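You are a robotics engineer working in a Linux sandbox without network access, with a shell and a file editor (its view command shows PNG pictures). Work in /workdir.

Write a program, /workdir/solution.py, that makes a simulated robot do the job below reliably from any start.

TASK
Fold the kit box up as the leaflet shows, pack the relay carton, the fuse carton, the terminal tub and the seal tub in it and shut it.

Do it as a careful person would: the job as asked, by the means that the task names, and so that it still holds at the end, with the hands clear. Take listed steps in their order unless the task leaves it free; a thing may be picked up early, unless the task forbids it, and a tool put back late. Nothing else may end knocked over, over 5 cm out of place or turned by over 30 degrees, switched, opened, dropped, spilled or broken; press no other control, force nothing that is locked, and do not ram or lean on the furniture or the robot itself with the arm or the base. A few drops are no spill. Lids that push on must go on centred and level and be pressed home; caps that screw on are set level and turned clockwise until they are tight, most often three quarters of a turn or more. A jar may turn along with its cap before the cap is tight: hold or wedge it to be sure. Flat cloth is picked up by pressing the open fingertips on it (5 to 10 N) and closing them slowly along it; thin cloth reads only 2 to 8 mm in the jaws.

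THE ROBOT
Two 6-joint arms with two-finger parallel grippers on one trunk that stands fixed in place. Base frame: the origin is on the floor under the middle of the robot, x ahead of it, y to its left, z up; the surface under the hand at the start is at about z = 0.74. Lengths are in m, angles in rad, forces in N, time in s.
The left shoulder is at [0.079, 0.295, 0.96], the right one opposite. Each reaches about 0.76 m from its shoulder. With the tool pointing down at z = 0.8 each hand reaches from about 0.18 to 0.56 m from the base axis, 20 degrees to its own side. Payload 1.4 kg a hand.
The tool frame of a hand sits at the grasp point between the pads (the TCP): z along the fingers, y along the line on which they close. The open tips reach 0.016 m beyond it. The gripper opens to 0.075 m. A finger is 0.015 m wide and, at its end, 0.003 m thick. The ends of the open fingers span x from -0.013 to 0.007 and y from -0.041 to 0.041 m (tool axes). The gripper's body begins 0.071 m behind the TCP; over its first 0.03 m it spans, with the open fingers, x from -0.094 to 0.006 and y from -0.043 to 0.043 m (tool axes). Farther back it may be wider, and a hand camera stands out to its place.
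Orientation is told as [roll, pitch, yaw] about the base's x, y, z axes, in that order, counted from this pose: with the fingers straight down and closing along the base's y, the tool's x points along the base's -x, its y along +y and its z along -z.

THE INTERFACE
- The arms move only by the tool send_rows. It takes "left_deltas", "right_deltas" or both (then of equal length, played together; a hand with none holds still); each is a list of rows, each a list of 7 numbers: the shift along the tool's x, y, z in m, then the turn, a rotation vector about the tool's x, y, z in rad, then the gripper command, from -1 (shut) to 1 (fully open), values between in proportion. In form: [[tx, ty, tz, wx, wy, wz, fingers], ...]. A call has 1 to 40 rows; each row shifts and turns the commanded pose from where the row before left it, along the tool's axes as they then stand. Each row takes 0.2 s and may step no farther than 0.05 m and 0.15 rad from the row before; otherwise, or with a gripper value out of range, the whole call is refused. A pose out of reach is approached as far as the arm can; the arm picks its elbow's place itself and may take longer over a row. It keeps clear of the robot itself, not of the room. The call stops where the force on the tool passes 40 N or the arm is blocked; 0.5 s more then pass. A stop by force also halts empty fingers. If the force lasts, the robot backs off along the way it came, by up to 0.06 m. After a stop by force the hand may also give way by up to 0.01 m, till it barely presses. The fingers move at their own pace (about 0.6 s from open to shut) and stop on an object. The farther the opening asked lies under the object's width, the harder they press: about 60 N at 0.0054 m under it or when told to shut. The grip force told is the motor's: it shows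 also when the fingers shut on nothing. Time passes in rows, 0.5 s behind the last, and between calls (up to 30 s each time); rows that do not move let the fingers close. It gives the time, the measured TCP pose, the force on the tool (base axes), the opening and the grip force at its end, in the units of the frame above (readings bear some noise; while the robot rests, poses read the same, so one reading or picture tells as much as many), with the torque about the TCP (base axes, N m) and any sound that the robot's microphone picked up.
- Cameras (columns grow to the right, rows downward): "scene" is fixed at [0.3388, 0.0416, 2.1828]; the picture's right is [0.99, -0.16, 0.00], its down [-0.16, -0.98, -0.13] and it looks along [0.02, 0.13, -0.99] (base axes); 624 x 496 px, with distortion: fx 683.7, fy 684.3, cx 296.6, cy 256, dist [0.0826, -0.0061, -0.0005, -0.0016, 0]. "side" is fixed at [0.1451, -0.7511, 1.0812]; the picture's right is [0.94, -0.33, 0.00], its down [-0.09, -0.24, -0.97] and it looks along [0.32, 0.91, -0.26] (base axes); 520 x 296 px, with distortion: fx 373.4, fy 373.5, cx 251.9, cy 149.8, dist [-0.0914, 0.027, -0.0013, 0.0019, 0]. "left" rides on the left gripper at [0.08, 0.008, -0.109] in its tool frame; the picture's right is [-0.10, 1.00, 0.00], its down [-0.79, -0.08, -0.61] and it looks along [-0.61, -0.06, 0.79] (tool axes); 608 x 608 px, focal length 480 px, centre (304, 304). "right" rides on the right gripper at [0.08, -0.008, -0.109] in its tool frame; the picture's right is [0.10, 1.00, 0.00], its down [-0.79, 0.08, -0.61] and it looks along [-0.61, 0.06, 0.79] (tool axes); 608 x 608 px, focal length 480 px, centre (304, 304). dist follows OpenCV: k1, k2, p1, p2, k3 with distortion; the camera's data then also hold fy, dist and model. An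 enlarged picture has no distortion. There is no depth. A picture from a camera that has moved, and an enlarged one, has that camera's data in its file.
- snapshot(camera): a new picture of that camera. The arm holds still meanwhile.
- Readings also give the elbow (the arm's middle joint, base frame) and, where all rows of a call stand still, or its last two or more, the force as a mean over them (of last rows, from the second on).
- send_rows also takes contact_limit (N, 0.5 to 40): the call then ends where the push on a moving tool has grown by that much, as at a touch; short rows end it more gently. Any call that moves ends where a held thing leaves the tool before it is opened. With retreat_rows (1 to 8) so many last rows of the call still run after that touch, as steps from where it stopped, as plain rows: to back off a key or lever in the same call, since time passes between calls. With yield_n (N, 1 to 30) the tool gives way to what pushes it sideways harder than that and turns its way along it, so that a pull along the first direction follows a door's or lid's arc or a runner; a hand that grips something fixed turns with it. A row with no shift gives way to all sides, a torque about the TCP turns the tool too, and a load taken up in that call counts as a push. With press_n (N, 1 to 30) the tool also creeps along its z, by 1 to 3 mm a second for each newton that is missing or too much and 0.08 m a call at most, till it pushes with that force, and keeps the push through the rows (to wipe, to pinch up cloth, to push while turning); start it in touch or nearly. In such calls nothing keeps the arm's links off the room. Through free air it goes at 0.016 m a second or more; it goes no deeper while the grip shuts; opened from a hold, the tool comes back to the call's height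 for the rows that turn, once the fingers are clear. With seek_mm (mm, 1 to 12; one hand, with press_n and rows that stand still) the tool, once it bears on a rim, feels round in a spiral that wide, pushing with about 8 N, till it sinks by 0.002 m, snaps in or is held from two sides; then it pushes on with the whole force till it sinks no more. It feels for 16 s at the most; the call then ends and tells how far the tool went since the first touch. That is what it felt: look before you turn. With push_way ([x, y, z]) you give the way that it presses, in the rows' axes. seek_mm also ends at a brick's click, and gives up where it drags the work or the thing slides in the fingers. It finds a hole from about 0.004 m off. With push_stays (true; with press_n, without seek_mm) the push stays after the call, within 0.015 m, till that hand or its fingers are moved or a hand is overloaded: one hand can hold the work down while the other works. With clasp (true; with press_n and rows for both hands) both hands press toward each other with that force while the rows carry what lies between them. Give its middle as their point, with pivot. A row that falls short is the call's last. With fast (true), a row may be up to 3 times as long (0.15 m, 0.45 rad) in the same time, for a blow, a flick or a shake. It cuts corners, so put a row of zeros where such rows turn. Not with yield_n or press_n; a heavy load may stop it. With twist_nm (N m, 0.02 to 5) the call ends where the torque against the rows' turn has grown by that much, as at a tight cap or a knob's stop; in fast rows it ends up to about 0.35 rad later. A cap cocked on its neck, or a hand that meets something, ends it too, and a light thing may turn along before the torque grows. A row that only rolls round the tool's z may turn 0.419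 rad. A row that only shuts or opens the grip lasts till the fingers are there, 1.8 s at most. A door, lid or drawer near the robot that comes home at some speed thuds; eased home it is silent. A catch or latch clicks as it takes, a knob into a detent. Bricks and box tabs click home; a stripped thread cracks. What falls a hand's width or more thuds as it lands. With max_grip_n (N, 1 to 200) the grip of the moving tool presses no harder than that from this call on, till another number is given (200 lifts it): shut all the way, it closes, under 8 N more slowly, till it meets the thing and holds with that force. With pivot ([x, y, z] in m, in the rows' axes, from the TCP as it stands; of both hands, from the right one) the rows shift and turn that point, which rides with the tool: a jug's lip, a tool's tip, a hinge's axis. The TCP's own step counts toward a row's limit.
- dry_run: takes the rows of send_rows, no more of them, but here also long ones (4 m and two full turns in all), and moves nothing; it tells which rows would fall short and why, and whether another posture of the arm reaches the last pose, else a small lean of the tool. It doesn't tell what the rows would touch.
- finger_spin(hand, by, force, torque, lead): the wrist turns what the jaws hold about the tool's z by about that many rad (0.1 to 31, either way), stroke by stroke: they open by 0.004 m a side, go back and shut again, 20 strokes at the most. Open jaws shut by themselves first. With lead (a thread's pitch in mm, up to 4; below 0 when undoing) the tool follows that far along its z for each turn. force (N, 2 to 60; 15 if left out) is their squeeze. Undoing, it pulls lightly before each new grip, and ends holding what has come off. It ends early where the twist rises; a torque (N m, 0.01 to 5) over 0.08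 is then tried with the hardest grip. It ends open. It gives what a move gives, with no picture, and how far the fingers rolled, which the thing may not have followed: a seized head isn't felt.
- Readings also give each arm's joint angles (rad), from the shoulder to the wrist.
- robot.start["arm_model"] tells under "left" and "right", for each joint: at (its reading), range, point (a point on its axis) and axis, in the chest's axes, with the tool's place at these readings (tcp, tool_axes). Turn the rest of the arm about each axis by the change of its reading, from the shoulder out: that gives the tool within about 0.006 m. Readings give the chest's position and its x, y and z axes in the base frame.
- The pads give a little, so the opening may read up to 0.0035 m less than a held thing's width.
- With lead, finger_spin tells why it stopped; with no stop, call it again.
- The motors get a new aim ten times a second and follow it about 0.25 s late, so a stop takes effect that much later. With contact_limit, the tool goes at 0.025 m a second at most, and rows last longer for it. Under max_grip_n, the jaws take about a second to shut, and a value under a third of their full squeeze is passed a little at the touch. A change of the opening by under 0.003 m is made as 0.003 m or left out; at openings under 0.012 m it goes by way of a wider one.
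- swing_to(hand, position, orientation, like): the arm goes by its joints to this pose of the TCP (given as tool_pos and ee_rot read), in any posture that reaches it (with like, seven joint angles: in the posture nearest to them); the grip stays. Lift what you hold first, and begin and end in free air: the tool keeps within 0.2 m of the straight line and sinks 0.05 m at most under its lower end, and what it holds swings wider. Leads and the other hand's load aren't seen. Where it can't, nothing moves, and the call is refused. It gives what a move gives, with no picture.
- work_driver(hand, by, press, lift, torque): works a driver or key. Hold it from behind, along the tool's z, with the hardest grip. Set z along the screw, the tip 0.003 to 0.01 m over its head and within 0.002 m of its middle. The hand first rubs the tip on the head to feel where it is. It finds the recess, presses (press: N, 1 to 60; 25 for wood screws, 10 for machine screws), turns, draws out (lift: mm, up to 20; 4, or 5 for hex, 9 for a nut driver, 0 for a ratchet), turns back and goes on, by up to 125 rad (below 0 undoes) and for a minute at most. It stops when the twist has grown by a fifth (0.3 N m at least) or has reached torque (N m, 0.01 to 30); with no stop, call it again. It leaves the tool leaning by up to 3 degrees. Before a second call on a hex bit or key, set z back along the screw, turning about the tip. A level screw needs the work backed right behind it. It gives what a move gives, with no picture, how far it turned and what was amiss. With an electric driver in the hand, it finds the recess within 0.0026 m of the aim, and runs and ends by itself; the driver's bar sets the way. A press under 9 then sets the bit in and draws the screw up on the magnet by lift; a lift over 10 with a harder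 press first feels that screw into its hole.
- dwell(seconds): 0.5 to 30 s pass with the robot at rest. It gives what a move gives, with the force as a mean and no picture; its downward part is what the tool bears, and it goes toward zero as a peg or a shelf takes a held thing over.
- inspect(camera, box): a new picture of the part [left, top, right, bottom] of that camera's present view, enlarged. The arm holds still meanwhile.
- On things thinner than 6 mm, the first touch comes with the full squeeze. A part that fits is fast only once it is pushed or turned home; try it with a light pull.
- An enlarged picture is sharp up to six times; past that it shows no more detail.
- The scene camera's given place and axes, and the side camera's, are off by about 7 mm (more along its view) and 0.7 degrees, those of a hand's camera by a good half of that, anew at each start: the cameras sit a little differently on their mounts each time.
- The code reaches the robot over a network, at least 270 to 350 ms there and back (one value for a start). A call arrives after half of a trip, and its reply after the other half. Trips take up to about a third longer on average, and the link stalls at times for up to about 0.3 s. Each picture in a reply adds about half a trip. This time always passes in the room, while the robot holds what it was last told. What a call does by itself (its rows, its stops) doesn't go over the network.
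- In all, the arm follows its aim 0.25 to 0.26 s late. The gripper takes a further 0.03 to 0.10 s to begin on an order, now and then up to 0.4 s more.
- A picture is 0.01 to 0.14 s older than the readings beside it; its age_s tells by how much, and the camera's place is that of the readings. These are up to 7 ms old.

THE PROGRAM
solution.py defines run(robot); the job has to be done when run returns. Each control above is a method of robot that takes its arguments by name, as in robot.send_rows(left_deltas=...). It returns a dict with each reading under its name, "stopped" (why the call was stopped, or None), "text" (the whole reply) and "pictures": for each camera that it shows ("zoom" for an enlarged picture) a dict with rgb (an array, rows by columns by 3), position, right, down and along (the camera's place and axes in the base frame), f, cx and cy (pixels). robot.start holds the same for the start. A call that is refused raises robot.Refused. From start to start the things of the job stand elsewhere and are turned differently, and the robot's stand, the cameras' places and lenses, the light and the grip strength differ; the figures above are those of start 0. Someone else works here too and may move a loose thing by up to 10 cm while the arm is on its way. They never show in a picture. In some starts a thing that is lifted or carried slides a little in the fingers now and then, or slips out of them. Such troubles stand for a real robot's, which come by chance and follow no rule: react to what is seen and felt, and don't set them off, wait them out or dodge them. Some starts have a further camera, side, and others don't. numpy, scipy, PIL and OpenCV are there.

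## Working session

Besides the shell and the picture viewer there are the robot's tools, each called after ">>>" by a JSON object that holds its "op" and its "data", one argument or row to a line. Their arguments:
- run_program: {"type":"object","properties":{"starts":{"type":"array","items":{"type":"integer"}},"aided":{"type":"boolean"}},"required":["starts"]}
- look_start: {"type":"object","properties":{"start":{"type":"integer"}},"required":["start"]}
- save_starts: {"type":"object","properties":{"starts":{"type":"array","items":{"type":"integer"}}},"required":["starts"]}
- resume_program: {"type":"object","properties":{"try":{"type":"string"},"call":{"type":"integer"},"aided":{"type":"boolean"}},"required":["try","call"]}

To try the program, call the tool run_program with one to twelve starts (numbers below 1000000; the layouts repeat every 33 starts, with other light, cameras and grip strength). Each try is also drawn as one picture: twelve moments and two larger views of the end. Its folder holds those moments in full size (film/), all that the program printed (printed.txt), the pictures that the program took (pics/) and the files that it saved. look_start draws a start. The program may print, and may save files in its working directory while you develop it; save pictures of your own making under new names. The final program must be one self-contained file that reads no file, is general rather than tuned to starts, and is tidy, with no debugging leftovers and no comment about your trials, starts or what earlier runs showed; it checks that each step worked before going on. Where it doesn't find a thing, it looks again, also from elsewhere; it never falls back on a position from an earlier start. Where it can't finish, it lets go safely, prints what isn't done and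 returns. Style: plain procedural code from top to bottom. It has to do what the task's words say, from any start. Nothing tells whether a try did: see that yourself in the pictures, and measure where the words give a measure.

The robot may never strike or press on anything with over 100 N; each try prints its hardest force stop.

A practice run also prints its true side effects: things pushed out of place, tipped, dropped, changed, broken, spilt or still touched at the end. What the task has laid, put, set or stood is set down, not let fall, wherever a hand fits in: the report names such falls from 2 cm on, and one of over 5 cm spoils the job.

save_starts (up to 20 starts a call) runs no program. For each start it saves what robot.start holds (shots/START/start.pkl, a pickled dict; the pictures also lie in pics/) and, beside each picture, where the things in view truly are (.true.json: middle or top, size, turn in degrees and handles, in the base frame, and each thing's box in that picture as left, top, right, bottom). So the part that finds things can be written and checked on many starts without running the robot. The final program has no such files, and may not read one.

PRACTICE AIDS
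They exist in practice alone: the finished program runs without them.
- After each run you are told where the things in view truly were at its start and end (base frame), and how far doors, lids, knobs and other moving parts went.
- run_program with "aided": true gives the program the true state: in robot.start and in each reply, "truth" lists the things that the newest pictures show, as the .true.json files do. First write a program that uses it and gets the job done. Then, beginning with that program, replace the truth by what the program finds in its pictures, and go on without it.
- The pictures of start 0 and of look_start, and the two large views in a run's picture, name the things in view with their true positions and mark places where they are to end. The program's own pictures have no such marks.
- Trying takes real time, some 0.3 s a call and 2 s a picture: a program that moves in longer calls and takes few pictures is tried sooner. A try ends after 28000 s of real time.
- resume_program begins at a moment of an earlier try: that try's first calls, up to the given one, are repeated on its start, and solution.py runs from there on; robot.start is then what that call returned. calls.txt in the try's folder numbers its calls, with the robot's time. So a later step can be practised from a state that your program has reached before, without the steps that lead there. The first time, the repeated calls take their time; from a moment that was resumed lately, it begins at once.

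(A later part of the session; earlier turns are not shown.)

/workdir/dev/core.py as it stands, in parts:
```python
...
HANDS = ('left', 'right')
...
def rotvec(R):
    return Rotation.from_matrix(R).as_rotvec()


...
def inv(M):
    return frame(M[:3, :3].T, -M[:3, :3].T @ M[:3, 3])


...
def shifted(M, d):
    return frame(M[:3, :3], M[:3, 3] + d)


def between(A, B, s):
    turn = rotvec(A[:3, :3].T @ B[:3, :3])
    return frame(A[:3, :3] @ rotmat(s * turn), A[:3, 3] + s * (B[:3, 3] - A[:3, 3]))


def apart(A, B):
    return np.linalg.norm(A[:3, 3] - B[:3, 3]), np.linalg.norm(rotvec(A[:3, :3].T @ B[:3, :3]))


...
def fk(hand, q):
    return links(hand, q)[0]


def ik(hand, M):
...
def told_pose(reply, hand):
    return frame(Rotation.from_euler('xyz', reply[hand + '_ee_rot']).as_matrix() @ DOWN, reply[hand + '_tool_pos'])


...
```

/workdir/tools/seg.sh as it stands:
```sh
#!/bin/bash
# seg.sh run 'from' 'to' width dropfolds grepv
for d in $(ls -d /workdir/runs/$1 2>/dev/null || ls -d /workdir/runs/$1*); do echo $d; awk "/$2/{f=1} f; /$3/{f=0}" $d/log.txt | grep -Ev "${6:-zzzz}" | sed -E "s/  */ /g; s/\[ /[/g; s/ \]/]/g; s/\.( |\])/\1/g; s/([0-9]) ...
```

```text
truly, at the start (base frame, m): kit box middle [0.37, -0.126, 0.741], turned -115.0 degrees; relay carton middle [0.413, 0.096, 0.755], turned 112.0 degrees; kit box inside top [0.372, -0.127, 0.743], turned -115.0 degrees; fuse carton middle [0.271, 0.19, 0.75], turned -34.0 degrees; terminal tub middle [0.326, -0.334, 0.753], turned -169.0 degrees; seal tub middle [0.354, -0.423, 0.751], turned -105.0 degrees; kit box left front ear middle [0.335, 0.01, 0.741], turned to -0.0 degrees (shut 90.0, open 0.0); kit box right back ear middle [0.403, -0.261, 0.741], turned to 0.0 degrees (shut 90.0, open 0.0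); kit box right side middle [0.324, -0.224, 0.741], turned to 0.0 degrees (shut 90.0, open 0.0); kit box inner wall middle [0.246, -0.067, 0.741], turned to 0.0 degrees (shut 90.0, open 0.0); kit box wall top middle [0.268, -0.078, 0.741], turned to -0.0 degrees (shut 90.0, open 0.0); kit box front wall middle [0.291, -0.088, 0.741], turned to -0.0 degrees (shut 90.0, open 0.0); kit box right lid wing middle [0.486, -0.289, 0.741], turned to 0.0 degrees (shut 90.0, open 0.0); kit box left side middle [0.417, -0.028, 0.741], turned to 0.0 degrees (shut 90.0, open 0.0); kit box right front ear middle [0.243, -0.185, 0.741], turned to -0.0 degrees (shut 90.0, open 0.0); kit box back wall middle [0.45, -0.164, 0.741], turned to -0.0 degrees (shut 90.0, open 0.0)
truly, at the end (base frame, m): kit box middle [0.371, 0.004, 0.741], turned -92.0 degrees; relay carton middle [0.395, 0.042, 0.758], turned 88.0 degrees; kit box inside top [0.373, 0.004, 0.743], turned -92.0 degrees; fuse carton middle [0.348, 0.043, 0.753], turned -92.0 degrees; kit box left front ear middle [0.31, 0.067, 0.763], turned to 89.5 degrees (shut 90.0, open 0.0); kit box right front ear middle [0.305, -0.053, 0.763], turned to 89.5 degrees (shut 90.0, open 0.0); kit box right side middle [0.368, -0.082, 0.763], turned to 89.0 degrees (shut 90.0, open 0.0); kit box left side middle [0.375, 0.091, 0.763], turned to 89.0 degrees (shut 90.0, open 0.0); kit box right lid wing middle [0.372, -0.076, 0.769], turned to 96.8 degrees (shut 90.0, open 0.0); kit box left lid wing middle [0.379, 0.084, 0.769], turned to 98.4 degrees (shut 90.0, open 0.0); kit box wall top middle [0.308, 0.007, 0.785], turned to 80.0 degrees (shut 90.0, open 0.0); kit box front wall middle [0.304, 0.007, 0.763], turned to 89.4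 degrees (shut 90.0, open 0.0); kit box lid flap middle [0.316, 0.007, 0.769], turned to 87.3 degrees (shut 90.0, open 0.0); kit box inner wall middle [0.312, 0.007, 0.765], turned to 98.9 degrees (shut 90.0, open 0.0); kit box right back ear middle [0.432, -0.061, 0.763], turned to 89.3 degrees (shut 90.0, open 0.0); kit box left back ear middle [0.437, 0.064, 0.763], turned to 89.3 degrees (shut 90.0, open 0.0)
truly, parts that move: kit box left front ear turns from 90 (shut) to 0 (open) degrees: -0 at the start, -23.6 to 103.3 on the way, 89.5 at the end; kit box right back ear turns from 90 (shut) to 0 (open) degrees: 0 at the start, -22.8 to 147.5 on the way, 89.3 at the end; kit box right side turns from 90 (shut) to 0 (open) degrees: 0 at the start, 0 to 144.1 on the way, 89 at the end; kit box inner wall turns from 90 (shut) to 0 (open) degrees: 0 at the start, 0 to 109.7 on the way, 98.9 at the end; kit box wall top turns from 90 (shut) to 0 (open) degrees: -0 at the start, -0 to 98.4 on the way, 80 at the end; kit box front wall turns from 90 (shut) to 0 (open) degrees: -0 at the start, -0 to 91.6 on the way, 89.4 at the end; kit box right lid wing turns from 90 (shut) to 0 (open) degrees: 0 at the start, 0 to 164.7 on the way, 96.8 at the end; kit box left side turns from 90 (shut) to 0 (open) degrees: 0 at the start, 0 to 144.4 on the way, 89 at the end
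done  | rside=89 lside=89 rfe=90 lfe=90 front=89 top=80 inner=99 rwing=97 lwing=98 flap=87 (371 4 741 y-92 t0)

start 51: the program ran to its end; ended at 1318 s after 566 calls; force stops 0; side effects: none; picture: runs/071_start51/film.png
truly, at the start (base frame, m): kit box middle [0.511, -0.034, 0.741], turned 72.0 degrees; relay carton middle [0.543, 0.194, 0.755], turned 133.0 degrees; kit box inside top [0.51, -0.033, 0.743], turned 72.0 degrees; fuse carton middle [0.495, 0.266, 0.75], turned -152.0 degrees; terminal tub middle [0.584, -0.355, 0.753], turned -117.0 degrees; seal tub middle [0.489, -0.255, 0.751], turned -57.0 degrees; kit box right lid wing middle [0.376, 0.113, 0.741], turned to 0.0 degrees (shut 90.0, open 0.0); kit box left back ear middle [0.395, -0.109, 0.741], turned to 0.0 degrees (shut 90.0, open 0.0); kit box right back ear middle [0.461, 0.096, 0.741], turned to 0.0 degrees (shut 90.0, open 0.0); kit box left lid wing middle [0.316, -0.073, 0.741], turned to 0.0 degrees (shut 90.0, open 0.0); kit box lid middle [0.348, 0.019, 0.741], turned to -0.0 degrees (shut 90.0, open 0.0); kit box left side middle [0.478, -0.137, 0.741], turned to 0.0 degrees (shut 90.0, open 0.0); kit box lid flap middle [0.274, 0.043, 0.741], turned to -0.0 degrees (shut 90.0, open 0.0); kit box back wall middle [0.427, -0.007, 0.741], turned to -0.0 degrees (shut 90.0, open 0.0); kit box right side middle [0.545, 0.069, 0.741], turned to 0.0 degrees (shut 90.0, open 0.0); kit box left front ear middle [0.564, -0.164, 0.741], turned to -0.0 degrees (shut 90.0, open 0.0)
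truly, at the end (base frame, m): kit box middle [0.376, -0.003, 0.741], turned -93.0 degrees; relay carton middle [0.403, 0.031, 0.758], turned 87.0 degrees; kit box inside top [0.378, -0.003, 0.743], turned -93.0 degrees; fuse carton middle [0.356, 0.033, 0.753], turned 87.0 degrees; terminal tub middle [0.397, -0.048, 0.756], turned 85.0 degrees; seal tub middle [0.353, -0.021, 0.754], turned -57.0 degrees; kit box left front ear middle [0.316, 0.059, 0.763], turned to 89.5 degrees (shut 90.0, open 0.0); kit box left side middle [0.38, 0.084, 0.763], turned to 89.0 degrees (shut 90.0, open 0.0); kit box right front ear middle [0.31, -0.06, 0.763], turned to 89.5 degrees (shut 90.0, open 0.0); kit box left lid wing middle [0.384, 0.077, 0.769], turned to 95.0 degrees (shut 90.0, open 0.0); kit box right side middle [0.373, -0.09, 0.763], turned to 89.0 degrees (shut 90.0, open 0.0); kit box right lid wing middle [0.377, -0.083, 0.769], turned to 96.9 degrees (shut 90.0, open 0.0); kit box wall top middle [0.313, 0.0, 0.785], turned to 79.2 degrees (shut 90.0, open 0.0); kit box front wall middle [0.31, 0.0, 0.763], turned to 89.4 degrees (shut 90.0, open 0.0); kit box lid flap middle [0.321, -0.001, 0.769], turned to 87.1 degrees (shut 90.0, open 0.0); kit box inner wall middle [0.317, 0.0, 0.765], turned to 99.6 degrees (shut 90.0, open 0.0)
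truly, parts that move: kit box right lid wing turns from 90 (shut) to 0 (open) degrees: 0 at the start, 0 to 167.7 on the way, 96.9 at the end; kit box left back ear turns from 90 (shut) to 0 (open) degrees: 0 at the start, -19.2 to 148 on the way, 89.4 at the end; kit box right back ear turns from 90 (shut) to 0 (open) degrees: 0 at the start, -21.5 to 149.4 on the way, 89.4 at the end; kit box left lid wing turns from 90 (shut) to 0 (open) degrees: 0 at the start, 0 to 164.4 on the way, 95 at the end; kit box lid turns from 90 (shut) to 0 (open) degrees: -0 at the start, -0 to 92.3 on the way, 92.3 at the end; kit box left side turns from 90 (shut) to 0 (open) degrees: 0 at the start, -0.2 to 142.8 on the way, 89 at the end; kit box lid flap turns from 90 (shut) to 0 (open) degrees: -0 at the start, -1.4 to 115.2 on the way, 87.1 at the end; kit box back wall turns from 90 (shut) to 0 (open) degrees: -0 at the start, -0.5 to 90.6 on the way, 87 at the end
done  | rside=89 lside=89 rfe=90 lfe=90 front=89 top=79 inner=100 rwing=97 lwing=95 flap=87 (376 -3 741 y-93 t0)

start 50: the program ran to its end; ended at 1161 s after 503 calls; force stops 0; side effects: none; picture: runs/071_start50/film.png
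truly, at the start (base frame, m): kit box middle [0.509, -0.171, 0.741], turned -92.0 degrees; relay carton middle [0.469, 0.067, 0.755], turned 62.0 degrees; kit box inside top [0.51, -0.171, 0.743], turned -92.0 degrees; fuse carton middle [0.34, 0.031, 0.75], turned 94.0 degrees; terminal tub middle [0.418, -0.348, 0.753], turned 27.0 degrees; seal tub middle [0.516, -0.498, 0.751], turned -157.0 degrees; kit box left front ear middle [0.422, -0.06, 0.741], turned to -0.0 degrees (shut 90.0, open 0.0); kit box inner wall middle [0.371, -0.167, 0.741], turned to 0.0 degrees (shut 90.0, open 0.0); kit box wall top middle [0.396, -0.168, 0.741], turned to -0.0 degrees (shut 90.0, open 0.0); kit box front wall middle [0.421, -0.168, 0.741], turned to -0.0 degrees (shut 90.0, open 0.0); kit box left side middle [0.512, -0.063, 0.741], turned to 0.0 degrees (shut 90.0, open 0.0); kit box right front ear middle [0.415, -0.276, 0.741], turned to -0.0 degrees (shut 90.0, open 0.0); kit box left back ear middle [0.599, -0.066, 0.741], turned to 0.0 degrees (shut 90.0, open 0.0); kit box right side middle [0.506, -0.279, 0.741], turned to 0.0 degrees (shut 90.0, open 0.0); kit box back wall middle [0.597, -0.174, 0.741], turned to -0.0 degrees (shut 90.0, open 0.0)
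truly, at the end (base frame, m): kit box middle [0.379, 0.004, 0.741], turned -91.0 degrees; relay carton middle [0.403, 0.044, 0.758], turned 92.0 degrees; kit box inside top [0.381, 0.004, 0.743], turned -91.0 degrees; fuse carton middle [0.357, 0.043, 0.753], turned 90.0 degrees; terminal tub middle [0.398, -0.042, 0.756], turned -49.0 degrees; seal tub middle [0.357, -0.015, 0.754], turned 52.0 degrees; kit box left front ear middle [0.316, 0.065, 0.763], turned to 89.5 degrees (shut 90.0, open 0.0); kit box right front ear middle [0.315, -0.055, 0.763], turned to 89.5 degrees (shut 90.0, open 0.0); kit box right side middle [0.378, -0.083, 0.763], turned to 89.0 degrees (shut 90.0, open 0.0); kit box left side middle [0.38, 0.091, 0.763], turned to 89.0 degrees (shut 90.0, open 0.0); kit box right lid wing middle [0.382, -0.076, 0.772], turned to 95.9 degrees (shut 90.0, open 0.0); kit box left lid wing middle [0.384, 0.084, 0.772], turned to 98.4 degrees (shut 90.0, open 0.0); kit box wall top middle [0.316, 0.005, 0.785], turned to 79.9 degrees (shut 90.0, open 0.0); kit box lid flap middle [0.324, 0.005, 0.773], turned to 88.5 degrees (shut 90.0, open 0.0); kit box front wall middle [0.312, 0.005, 0.763], turned to 89.4 degrees (shut 90.0, open 0.0); kit box inner wall middle [0.319, 0.005, 0.765], turned to 99.0 degrees (shut 90.0, open 0.0)
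truly, parts that move: kit box left front ear turns from 90 (shut) to 0 (open) degrees: -0 at the start, -18.9 to 142.1 on the way, 89.5 at the end; kit box inner wall turns from 90 (shut) to 0 (open) degrees: 0 at the start, 0 to 111.2 on the way, 99 at the end; kit box wall top turns from 90 (shut) to 0 (open) degrees: -0 at the start, -0 to 98.4 on the way, 79.9 at the end; kit box front wall turns from 90 (shut) to 0 (open) degrees: -0 at the start, -0.1 to 91.6 on the way, 89.4 at the end; kit box left side turns from 90 (shut) to 0 (open) degrees: 0 at the start, 0 to 142.7 on the way, 89 at the end; kit box right front ear turns from 90 (shut) to 0 (open) degrees: -0 at the start, -20.6 to 148.4 on the way, 89.5 at the end; kit box left back ear turns from 90 (shut) to 0 (open) degrees: 0 at the start, -18.9 to 149.1 on the way, 89.3 at the end; kit box right side turns from 90 (shut) to 0 (open) degrees: 0 at the start, -0.1 to 143.3 on the way, 89 at the end
done  | rside=89 lside=89 rfe=90 lfe=90 front=89 top=80 inner=99 rwing=96 lwing=98 flap=88 (379 4 741 y-91 t0)
```

```bash
cd /workdir
cat > tools/sum.sh <<'E'
#!/bin/bash
# sum.sh runprefix : retries, stops and failed looks
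for d in /workdir/runs/$1*; do echo "== ${d##*_} $(grep -E "BEGIN|LOST|UNFIN|carry [0-9]" $d/log.txt | sed -E 's/ +\|.*//; s/ \[\(.*//; s/BEGIN //; s/raising the /R/; s/turning the /T/; s/ wall//; s/ ears in//; s/\[[0-9]+\] //; s/ of /\//; s/rolling the front/roll/; s/moving the box/mv/; s/folding the wings and the flap/W/; s/shutting the lid/shut/; s/carry /c/' | tr '\n' ' ')"; grep STOPPED $d/log.txt | grep -v "left the tool" | cut -c1-100; grep "look.*False" $d/log.txt | cut -c1-110; grep -c "out of reach" $d/log.txt | grep -v '^0' | sed 's/^/short:/'; done
E
chmod +x tools/sum.sh; tools/sum.sh 071; tools/seg.sh 071_start1 'BEGIN raising the left' 'LOST' 140 'rside|rfe|rbe' 'TEXT' | head -12
```

```text
== start1 c3/3 Rright Rleft LOST Rleft LOST Rleft LOST UNFINISHED Rleft did not work 
[176] STOPPED stopped in row 2 (left hand): the arm was blocked (hand on something outside); the com
[196] STOPPED stopped in row 2 (left hand): the arm was blocked (hand on something outside); the com
[216] STOPPED stopped in row 2 (left hand): the arm was blocked (hand on something outside); the com
== start35 c5/5 c5/5 Rright Rleft Tleft Tleft Tright roll Rfront Rlid W shut 
== start41 c4/4 Rright Rleft Tleft Tright roll Rfront Rlid W shut 
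== start43 c4/4 Rright Rleft Tleft Tright roll Rfront Rlid W shut 
== start45 c6/6 Rright Rleft Tleft Tright roll Rfront Rlid W shut 
== start47 UNFINISHED the blank could not be brought within reach 
== start50 c13/13 c10/10 Rright Rleft Tleft Tright roll Rfront Rlid W shut 
[99] look scene False fit 0.05 n452 r40 c87608 box [437. -25.] -92.0 (499 -141 742 y-89 t0) 
== start51 c7/29 c8/29 c13/22 c11/11 Rright Rleft Tleft Tright roll Rfront Rlid W shut 
== start55 UNFINISHED the fuse carton is out/reach 
short:1
== start60 c9/9 Rright Rleft Tleft Tleft Tright roll mv Rfront Rlid LOST Rlid LOST Rlid mv W shut 
[349] STOPPED stopped in row 13 (right hand): the force on the tool passed its limit at 40 N (the re
[369] STOPPED stopped in row 17 (right hand): the force on the tool passed its limit at 40 N (the re
== start63 c4/4 Rright Rleft Tleft Tright roll mv Rfront Rlid mv W shut 
[266] look scene False fit 0.82 n564 r40 c666 box [ 437.4 -108.7] -95.3 (433 -107 742 y-95 t0) rside=86/86 lsi
== start7 c15/40 c10/27 c13/13 c13/13 Rright Rleft Tleft Tright roll Rfront Rlid W shut 
[114] STOPPED stopped in row 36 (right hand): the arm was blocked (hand on something outside); the c
[156] STOPPED stopped in row 4 (left hand): the arm was blocked (hand on something outside); the com
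/workdir/runs/071_start1
[169] BEGIN raising the left wall | (383 -124 742 y-102 t0) t328 real 354
[170] hold_floor R[33 -1 18] e[-0 -1 0] F[0 0 2] w0 | (383 -124 742 y-102 t0)
[171] look right True fit 0.84 n598 r5 c0 [0 -0 -1] box [378 -129] -101 (383 -124 742 y-102 t0) 
[172] hold_floor R[36 -5 0] e[2 -5 -2] F[0 1 22] w0 | (383 -124 741 y-102 t0)
[173] prise_side L[-119 -1 12] e[-0 -1 1] F[0 -1 1] w36 | (383 -124 741 y-102 t0)
[174] look left True fit 0.91 n360 r6 c0 [0 -0 0] box [378 -129] -101 (383 -124 741 y-102 t0) 
[175] prise_side L[-104 -2 3] e[6 -2 1] F[-16 -5 4] w37 | (383 -124 741 y-102 t0)
[176] STOPPED stopped in row 2 (left hand): the arm was blocked (hand on something outside); the commanded pose is now the measured one
[176] LOST | lside=1 (383 -124 742 y-102 t0) t343 real 372
[189] BEGIN raising the left wall | lside=1 (383 -125 742 y-102 t0) t361 real 393
[190] hold_floor R[34 -1 17] e[0 -1 -0] F[0 1 1] w0 | lside=1 (383 -125 742 y-102 t0)
```

```bash
cd /workdir; cat > tools/lagshow.py <<'E'
# lagshow.py run:from:to:hand ...
import sys,pickle,numpy as np
sys.path.insert(0,'/workdir/dev')
from core import *
np.set_printoptions(precision=3,suppress=True,linewidth=200)
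def load(r):
    f=open('/workdir/runs/%s/lag.pkl'%r,'rb'); L=[]
    while 1:
        try: L.append(pickle.load(f))
        except EOFError: return L
for arg in sys.argv[1:]:
    r,a,b,h=arg.split(':')
    for n,aim,q,rep in load(r):
        if int(a)<=n<=int(b):
            d=apart(aim[h],fk(h,q[h])); print(r[4:],n,'%.0fmm %.2f'%(d[0]*1000,d[1]),'lag',ik(h,aim[h])-q[h],'q',q[h],rep[h+'_wrist_force'])
E
python tools/lagshow.py 071_start1:175:177:left 071_start1:195:196:left 071_start7:113:114:right 071_start7:155:156:left 071_start60:348:349:right;  tools/seg.sh 071_start7 'carry 15' 'carry 13' 150 zzz 'TEXT|ITEM|travel|look' | head -30; tools/seg.sh 071_start60 'BEGIN raising the lid' 'BEGIN moving' 170 'rside|lside|rfe|lfe|rbe|lbe|top|inner|front' 'TEXT|ITEM|travel|look scene|lift_hand|release' | head -40
```

```text
start1 175 77mm 0.26 lag [-0.07   0.021 -0.024 -0.173  0.178 -0.053] q [-0.71   1.002 -0.363 -0.804  0.095 -0.596] [-2.1, 17.0, 4.2]
start1 176 109mm 0.38 lag [-0.072 -0.039 -0.04  -0.196  0.251 -0.071] q [-0.708  0.999 -0.365 -0.767  0.058 -0.58 ] [-0.4, -0.6, -0.3]
start1 177 5mm 0.03 lag [-0.001 -0.    -0.007  0.021 -0.026  0.006] q [-0.708  0.997 -0.366 -0.783  0.076 -0.58 ] [-0.6, 1.2, -0.3]
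start1 195 77mm 0.26 lag [-0.072  0.022 -0.029 -0.168  0.177 -0.053] q [-0.711  1.003 -0.365 -0.806  0.096 -0.596] [1.4, 14.8, 5.0]
start1 196 111mm 0.38 lag [-0.072 -0.04  -0.042 -0.193  0.253 -0.072] q [-0.709  1.002 -0.369 -0.767  0.056 -0.579] [0.2, 0.8, 0.1]
start7 113 71mm 0.24 lag [ 0.018 -0.047 -0.037 -0.144 -0.078  0.034] q [ 0.5    0.797  0.046 -1.045 -0.143  0.991] [-3.5, -6.9, -2.2]
start7 114 82mm 0.30 lag [-0.013 -0.034 -0.031 -0.222  0.043  0.048] q [ 0.613  0.376  0.771 -1.35   0.02   1.808] [-0.2, 1.1, 0.1]
start7 155 59mm 0.21 lag [ 0.017  0.024 -0.036 -0.187 -0.05  -0.023] q [-0.793  0.529  0.559 -1.31  -0.051 -1.888] [-11.4, 7.1, 10.0]
start7 156 93mm 0.31 lag [ 0.02  -0.047 -0.048 -0.205 -0.06  -0.036] q [-0.795  0.527  0.555 -1.281 -0.036 -1.878] [0.0, -0.6, -1.1]
start60 348 1mm 0.01 lag [-0.003  0.008 -0.007  0.008 -0.006  0.005] q [-0.198  0.593  0.078 -0.664 -0.277 -0.101] [-2.8, 1.0, 1.4]
start60 349 35mm 0.03 lag [ 0.086 -0.036  0.074 -0.133  0.048  0.12 ] q [-0.221  1.027 -0.087 -1.102 -0.979 -0.095] [-2.0, 1.2, 0.7]
/workdir/runs/071_start7
[106] carry 15 of 40 [((129.3, 45), 0, 90, 28), ((-129.3, 45), 180, 90, 0)] | (510 34 741 y63 t0) t183 real 190
[111] carry_blank L[118 50 8] e[-0 5 2] F[1 3 9] w36 R[-122 51 3] e[-3 6 0] F[-3 2 7] w37 | (510 34 741 y63 t0)
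[112] carry_blank L[112 51 8] e[0 5 2] F[9 0 5] w37 R[-106 44 4] e[5 -0 1] F[-11 2 5] w37 | (514 38 742 y64 t0)
[113] carry_blank L[108 50 12] e[-3 4 -4] F[8 1 -2] w37 R[-109 47 6] e[1 2 -6] F[-8 0 -2] w37 | (511 34 743 y63 t0)
[114] STOPPED stopped in row 36 (right hand): the arm was blocked (hand on something outside); the commanded pose is now the measured one
[115] release L[108 47 16] e[-9 2 0] F[-4 4 1] w36 | (440 -83 742 y21 t0)
[116] release R[-103 47 15] e[10 -0 3] F[1 1 -2] w37 | (440 -83 742 y21 t0)
[118] release L[106 69 42] e[-7 5 -5] F[5 -5 -1] w46 | (440 -83 742 y21 t0)
[120] release R[-102 46 53] e[8 -1 3] F[-1 -1 -3] w46 | (440 -83 742 y21 t0)
[130] carry 10 of 27 [((-50, 267.3), 90, 180, 0), ((48, -159.2), -90, -180, 14)] | (440 -83 742 y21 t0) t230 real 240
[135] carry_blank L[-53 260 5] e[-3 3 2] F[-1 3 12] w36 R[43 -146 4] e[-4 2 -0] F[0 0 7] w36 | (440 -83 742 y21 t0)
[136] carry_blank L[-51 254 5] e[-1 5 2] F[-3 10 11] w36 R[40 -133 5] e[-6 8 0] F[4 -6 3] w37 | (436 -77 742 y21 t0)
[137] carry_blank L[-51 252 10] e[-1 2 -2] F[-2 6 -2] w36 R[44 -133 13] e[-2 8 -1] F[1 -5 -1] w37 | lid=1 (440 -78 744 y22 t1)
[138] carry_blank L[-50 245 12] e[-0 -3 -0] F[-10 3 1] w36 R[48 -141 15] e[0 0 1] F[3 -5 -1] w37 | front=2 lid=2 (399 -85 744 y-25 t2)
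[139] settle L[-49 247 13] e[0 -2 -0] F[-5 2 2] w36 R[48 -140 15] e[0 0 1] F[3 -3 -2] w37 | front=2 lid=2 (399 -84 744 y-26 t2)
[140] carry_blank L[-50 256 7] e[0 -2 2] F[2 0 2] w36 R[45 -152 7] e[-2 -0 0] F[2 1 -1] w36 | (397 -84 742 y-26 t0)
[141] carry_blank L[-52 262 45] e[-2 0 -2] F[1 0 -2] w36 R[45 -153 51] e[-2 0 1] F[0 0 -2] w36 | (397 -84 742 y-26 t0)
[149] carry 13 of 13 [((-129.3, 45), 180, 270, 0), ((129.3, 45), 0, -90, 14)] | lbe=1 (397 -84 742 y-26 t0) t269 real 286
/workdir/runs/071_start60
[342] BEGIN raising the lid | (438 -152 742 y-98 t0) t779 real 984
[344] look left True fit 0.83 n402 r6 c0 [-1 -3 0] box [435 -161] -97 (438 -152 742 y-98 t0) 
[345] take_wall L[-92 -7 18] e[-5 -12 -3] F[-1 -3 2] w30 | (438 -152 742 y-98 t0)
[347] raise_lid L[-97 -9 47] e[-10 -14 -9] F[2 1 -2] w2 | (436 -140 770 y-98 t1)
[348] shift_box L[-90 2 53] e[-3 -2 -3] F[3 3 -2] w2 | (356 -99 776 y-95 t1)
[349] STOPPED stopped in row 13 (right hand): the force on the tool passed its limit at 40 N (the readings are from after the stop); the commanded pose is now the measure
[349] LOST | (356 -99 776 y-95 t1) t795 real 1007
[362] BEGIN raising the lid | (355 -99 742 y-95 t0) t813 real 1026
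[364] look left True fit 0.85 n295 r5 c0 [0 -0 0] box [353 -108] -95 (355 -99 742 y-95 t0) 
[365] take_wall L[-86 3 23] e[0 -1 1] F[-1 1 1] w30 | (355 -99 742 y-95 t0)
[367] raise_lid L[-88 2 52] e[-1 -2 -4] F[-3 -2 -2] w2 | (353 -97 769 y-95 t1)
[368] shift_box L[-89 3 53] e[-2 -1 -3] F[3 4 -1] w2 | (346 -99 771 y-95 t1)
[369] STOPPED stopped in row 17 (right hand): the force on the tool passed its limit at 40 N (the readings are from after the stop); the commanded pose is now the measure
[369] LOST | (345 -96 770 y-94 t2) t827 real 1047
[382] BEGIN raising the lid | (341 -86 742 y-92 t0) t846 real 1068
[384] look left True fit 0.85 n296 r5 c0 [0 -0 0] box [338 -94] -92 (341 -86 742 y-92 t0) 
[385] take_wall L[-86 3 21] e[0 -2 -0] F[0 0 1] w30 | (341 -86 742 y-92 t0)
[387] raise_lid L[-87 2 53] e[-0 -2 -3] F[-1 1 -3] w2 | (339 -84 773 y-92 t1)
[388] shift_box L[-89 2 54] e[-2 -2 -2] F[-4 -4 0] w2 | (347 -99 774 y-95 t1)
[389] slip_under R[99 170 4] e[3 2 2] F[4 4 -1] w0 | rwing=1 (347 -99 774 y-95 t1)
[390] raise_lid L[-88 3 27] e[-1 -1 1] F[-1 0 2] w2 | back=5 lid=2 rwing=2 (348 -101 751 y-95 t2)
[392] raise_lid L[-87 4 68] e[-0 -0 -1] F[1 0 -1] w30 | back=1 lid=1 rwing=2 (348 -100 749 y-94 t5)
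[393] hold_floor L[-32 -13 17] e[-0 -1 -0] F[0 1 2] w0 | back=1 lid=1 rwing=2 (348 -100 749 y-94 t5)
[394] hold_floor L[-36 -20 -3] e[-4 -8 -6] F[-1 -1 22] w0 | back=9 rwing=4 (349 -100 741 y-94 t0)
[395] raise_lid R[100 58 123] e[4 -4 -7] F[1 3 -2] w0 | back=91 lid=12 rwing=4 (349 -100 741 y-94 t0)
[396] raise_lid R[98 13 110] e[2 -1 -0] F[0 5 2] w0 | back=91 lid=43 rwing=7 (349 -100 741 y-94 t0)
[397] wait | back=91 lid=43 rwing=7 (349 -100 741 y-94 t0) t891 real 1129
[398] raise_lid R[141 145 74] e[0 -0 -0] F[-3 -4 2] w0 | back=48 rwing=2 (349 -100 741 y-94 t0)
[403] BEGIN moving the box | rwing=2 (349 -100 741 y-94 t0) t906 real 1144
```

```bash
cd /workdir; cp solution.py /tmp/solution_dev.py; cat > solution.py <<'E'
import sys,pickle; sys.path.insert(0,'/workdir/dev')
from core import *
np.set_printoptions(precision=3,suppress=True,linewidth=200)
def run(robot):
    f=open('/workdir/runs/071_start1/lag.pkl','rb'); A={}
    while 1:
        try: t=pickle.load(f); A[t[0]]=t[1]
        except EOFError: break
    aim=dict(A[175]); out=open('exp.txt','w')
    def go(goal,n,rest,tag,hands=('left',)):
        rows={}
        for h in hands:
            R=[]; a0=aim[h]
            for M in [between(a0,goal[h],(i+1)/n) for i in range(n)]+[goal[h]]*rest:
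                D=inv(aim[h])@M; R.append([float(v) for v in (*D[:3,3],*rotvec(D[:3,:3]),36/37.5-1 if h=='left' else -1)]); aim[h]=M
            rows[h+'_deltas']=R
        r=robot.send_rows(**rows); M=told_pose(r,'left')
        print(tag,(r['stopped'] or '')[:45],'t%.1f'%r['clock'],'%.0fmm'%(apart(aim['left'],M)[0]*1000),ik('left',aim['left'])-ik('left',M),M[:3,3],r['left_wrist_force'],file=out,flush=True)
        if r['stopped']:
            for h in HANDS: aim[h]=told_pose(r,h)
        return r['stopped']
    def mix(s): return {'left':between(A[175]['left'],A[176]['left'],s)}
    def sh(d): return {'left':shifted(A[175]['left'],np.array(d))}
    go(A[175],1,2,'still')
    for tag,g,n,rest in [('s.25',mix(.25),1,0),('s.5',mix(.5),1,0),('s.75',mix(.75),1,0),('s1 rest3',mix(1),2,3),('s1 slow',mix(1),10,0),('s1 1row',mix(1),1,0),
        ('y-10',sh([0,-.01,0]),1,1),('y-20',sh([0,-.02,0]),1,1),('y-30',sh([0,-.03,0]),2,1),('z+20',sh([0,0,.02]),1,1),('z+35',sh([0,0,.035]),2,1),('s1.3',mix(1.3),2,1),('s1.6',mix(1.6),2,1)]:
        go(g,n,rest,tag); go(A[175],5,2,'   back',HANDS)
E
```

```text
(no output)
```

>>> {"op": "resume_program", "data": {
  "try": "071_start1",
  "call": 175
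}}

```text
start 1: the program crashed; ended at 372 s after 16 calls; force stops 0; side effects: kit box is still touched; kit box left side is still touched; picture: runs/072_start1/film.png
truly, at the start (base frame, m): kit box middle [0.365, -0.138, 0.741], turned -94.0 degrees; relay carton middle [0.379, 0.165, 0.755], turned 36.0 degrees; kit box inside top [0.367, -0.138, 0.743], turned -94.0 degrees; fuse carton middle [0.418, 0.097, 0.75], turned 164.0 degrees; terminal tub middle [0.453, -0.335, 0.753], turned -108.0 degrees; seal tub middle [0.36, -0.313, 0.751], turned 23.0 degrees; kit box right side middle [0.358, -0.246, 0.741], turned to 0.0 degrees (shut 90.0, open 0.0); kit box right front ear middle [0.268, -0.24, 0.741], turned to -0.0 degrees (shut 90.0, open 0.0); kit box right back ear middle [0.446, -0.251, 0.741], turned to 0.0 degrees (shut 90.0, open 0.0); kit box front wall middle [0.277, -0.132, 0.741], turned to -0.0 degrees (shut 90.0, open 0.0); kit box right lid wing middle [0.533, -0.247, 0.741], turned to 0.0 degrees (shut 90.0, open 0.0); kit box back wall middle [0.453, -0.144, 0.741], turned to -0.0 degrees (shut 90.0, open 0.0); kit box wall top middle [0.252, -0.131, 0.741], turned to -0.0 degrees (shut 90.0, open 0.0); kit box inner wall middle [0.228, -0.129, 0.741], turned to 0.0 degrees (shut 90.0, open 0.0); kit box lid middle [0.536, -0.149, 0.741], turned to -0.0 degrees (shut 90.0, open 0.0); kit box left side middle [0.372, -0.03, 0.741], turned to 0.0 degrees (shut 90.0, open 0.0)
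truly, at the end (base frame, m): kit box middle [0.381, -0.127, 0.742], turned -101.0 degrees; relay carton middle [0.414, 0.242, 0.755], turned -9.0 degrees; kit box inside top [0.383, -0.128, 0.743], turned -101.0 degrees; fuse carton middle [0.45, 0.315, 0.75], turned -178.0 degrees; terminal tub middle [0.427, -0.4, 0.753], turned -33.0 degrees; seal tub middle [0.373, -0.524, 0.751], turned 68.0 degrees; kit box left side middle [0.402, -0.021, 0.741], turned to -0.0 degrees (shut 90.0, open 0.0); kit box right side middle [0.364, -0.214, 0.763], turned to 84.4 degrees (shut 90.0, open 0.0); kit box left back ear middle [0.488, -0.039, 0.742], turned to 0.2 degrees (shut 90.0, open 0.0); kit box back wall middle [0.467, -0.144, 0.742], turned to -0.0 degrees (shut 90.0, open 0.0); kit box left front ear middle [0.313, -0.004, 0.742], turned to 0.1 degrees (shut 90.0, open 0.0); kit box right back ear middle [0.449, -0.233, 0.763], turned to -4.7 degrees (shut 90.0, open 0.0); kit box front wall middle [0.294, -0.11, 0.742], turned to 0.0 degrees (shut 90.0, open 0.0); kit box right front ear middle [0.275, -0.199, 0.763], turned to -4.8 degrees (shut 90.0, open 0.0); kit box wall top middle [0.27, -0.105, 0.742], turned to -0.0 degrees (shut 90.0, open 0.0); kit box inner wall middle [0.246, -0.1, 0.742], turned to -0.0 degrees (shut 90.0, open 0.0)
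truly, parts that move: kit box right side turns from 90 (shut) to 0 (open) degrees: 0 at the start, 0 to 141.9 on the way, 84.4 at the end; kit box right front ear turns from 90 (shut) to 0 (open) degrees: -0 at the start, -16.6 to -0 on the way, -4.8 at the end; kit box right back ear turns from 90 (shut) to 0 (open) degrees: 0 at the start, -16.5 to 0.1 on the way, -4.7 at the end; kit box front wall turns from 90 (shut) to 0 (open) degrees: -0 at the start, -0 to -0 on the way, 0 at the end; kit box right lid wing turns from 90 (shut) to 0 (open) degrees: 0 at the start, 0 to 0 on the way, -0 at the end; kit box back wall turns from 90 (shut) to 0 (open) degrees: -0 at the start, -0.3 to -0 on the way, -0 at the end; kit box wall top turns from 90 (shut) to 0 (open) degrees: -0 at the start, -0 to -0 on the way, -0 at the end; kit box inner wall turns from 90 (shut) to 0 (open) degrees: 0 at the start, 0 to 0 on the way, -0 at the end
Traceback (most recent call last):
  File "solution.py", line 27, in run
    go(g,n,rest,tag); go(A[175],5,2,'   back',HANDS)
    ~~^^^^^^^^^^^^^^
  File "solution.py", line 17, in go
    r=robot.send_rows(**rows); M=told_pose(r,'left')
Refused: row 1 steps farther than a row can; nothing moved
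```

```bash
cd /workdir; cat runs/072*/exp.txt | sed -E 's/ +/ /g' | cut -c1-190
```

```text
still t342.5 77mm [-0.07 0.022 -0.025 -0.173 0.179 -0.052] [ 0.396 -0.042 0.764] [-1.7, 17.7, 4.7]
s.25 t343.6 81mm [-0.07 0.004 -0.025 -0.173 0.187 -0.055] [ 0.396 -0.042 0.765] [-3.5, 18.5, 1.8]
 back t345.9 77mm [-0.07 0.019 -0.02 -0.176 0.179 -0.054] [ 0.396 -0.043 0.764] [2.0, 12.8, 5.9]
s.5 stopped in row 1 (left hand): the arm was blo t347.4 95mm [-0.073 -0.014 -0.026 -0.194 0.224 -0.067] [ 0.397 -0.034 0.764] [0.0, 0.6, 0.1]
 back t349.6 75mm [-0.065 0.022 -0.025 -0.17 0.188 -0.045] [ 0.396 -0.044 0.764] [-1.4, 16.4, 4.2]
s.75 stopped in row 1 (left hand): the arm was blo t351.2 102mm [-0.071 -0.031 -0.026 -0.197 0.248 -0.061] [ 0.397 -0.033 0.763] [0.2, 1.2, -0.3]
 back t353.4 74mm [-0.064 0.018 -0.014 -0.171 0.194 -0.045] [ 0.398 -0.045 0.764] [2.3, 14.5, 5.8]
s1 rest3 stopped in row 5 (left hand): the arm was blo t355.8 109mm [-0.066 -0.041 -0.036 -0.192 0.272 -0.066] [ 0.397 -0.032 0.764] [0.5, 0.7, -0.9]
 back t358.1 74mm [-0.06 0.021 -0.018 -0.17 0.201 -0.044] [ 0.397 -0.045 0.765] [1.3, 13.4, 4.7]
s1 slow stopped in row 10 (left hand): the arm was bl t361.4 107mm [-0.068 -0.041 -0.038 -0.18 0.258 -0.061] [ 0.398 -0.035 0.764] [0.4, 0.2, -0.7]
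 back t363.6 73mm [-0.061 0.024 -0.023 -0.163 0.196 -0.041] [ 0.397 -0.046 0.765] [2.3, 13.4, 5.0]
s1 1row stopped in row 1 (left hand): the arm was blo t365.2 107mm [-0.068 -0.04 -0.039 -0.179 0.258 -0.058] [ 0.398 -0.035 0.764] [0.6, 0.6, -0.5]
 back t367.4 73mm [-0.061 0.021 -0.018 -0.167 0.193 -0.042] [ 0.397 -0.046 0.765] [0.1, 14.6, 4.3]
y-10 t368.7 82mm [-0.073 0.028 -0.035 -0.18 0.189 -0.051] [ 0.397 -0.047 0.764] [-1.7, 18.5, 5.0]
 back stopped in row 7 (left hand): the arm was blo t371.5 83mm [-0.064 0.01 0.004 -0.219 0.226 -0.054] [ 0.396 -0.036 0.764] [-0.6, 1.4, -0.5]
```

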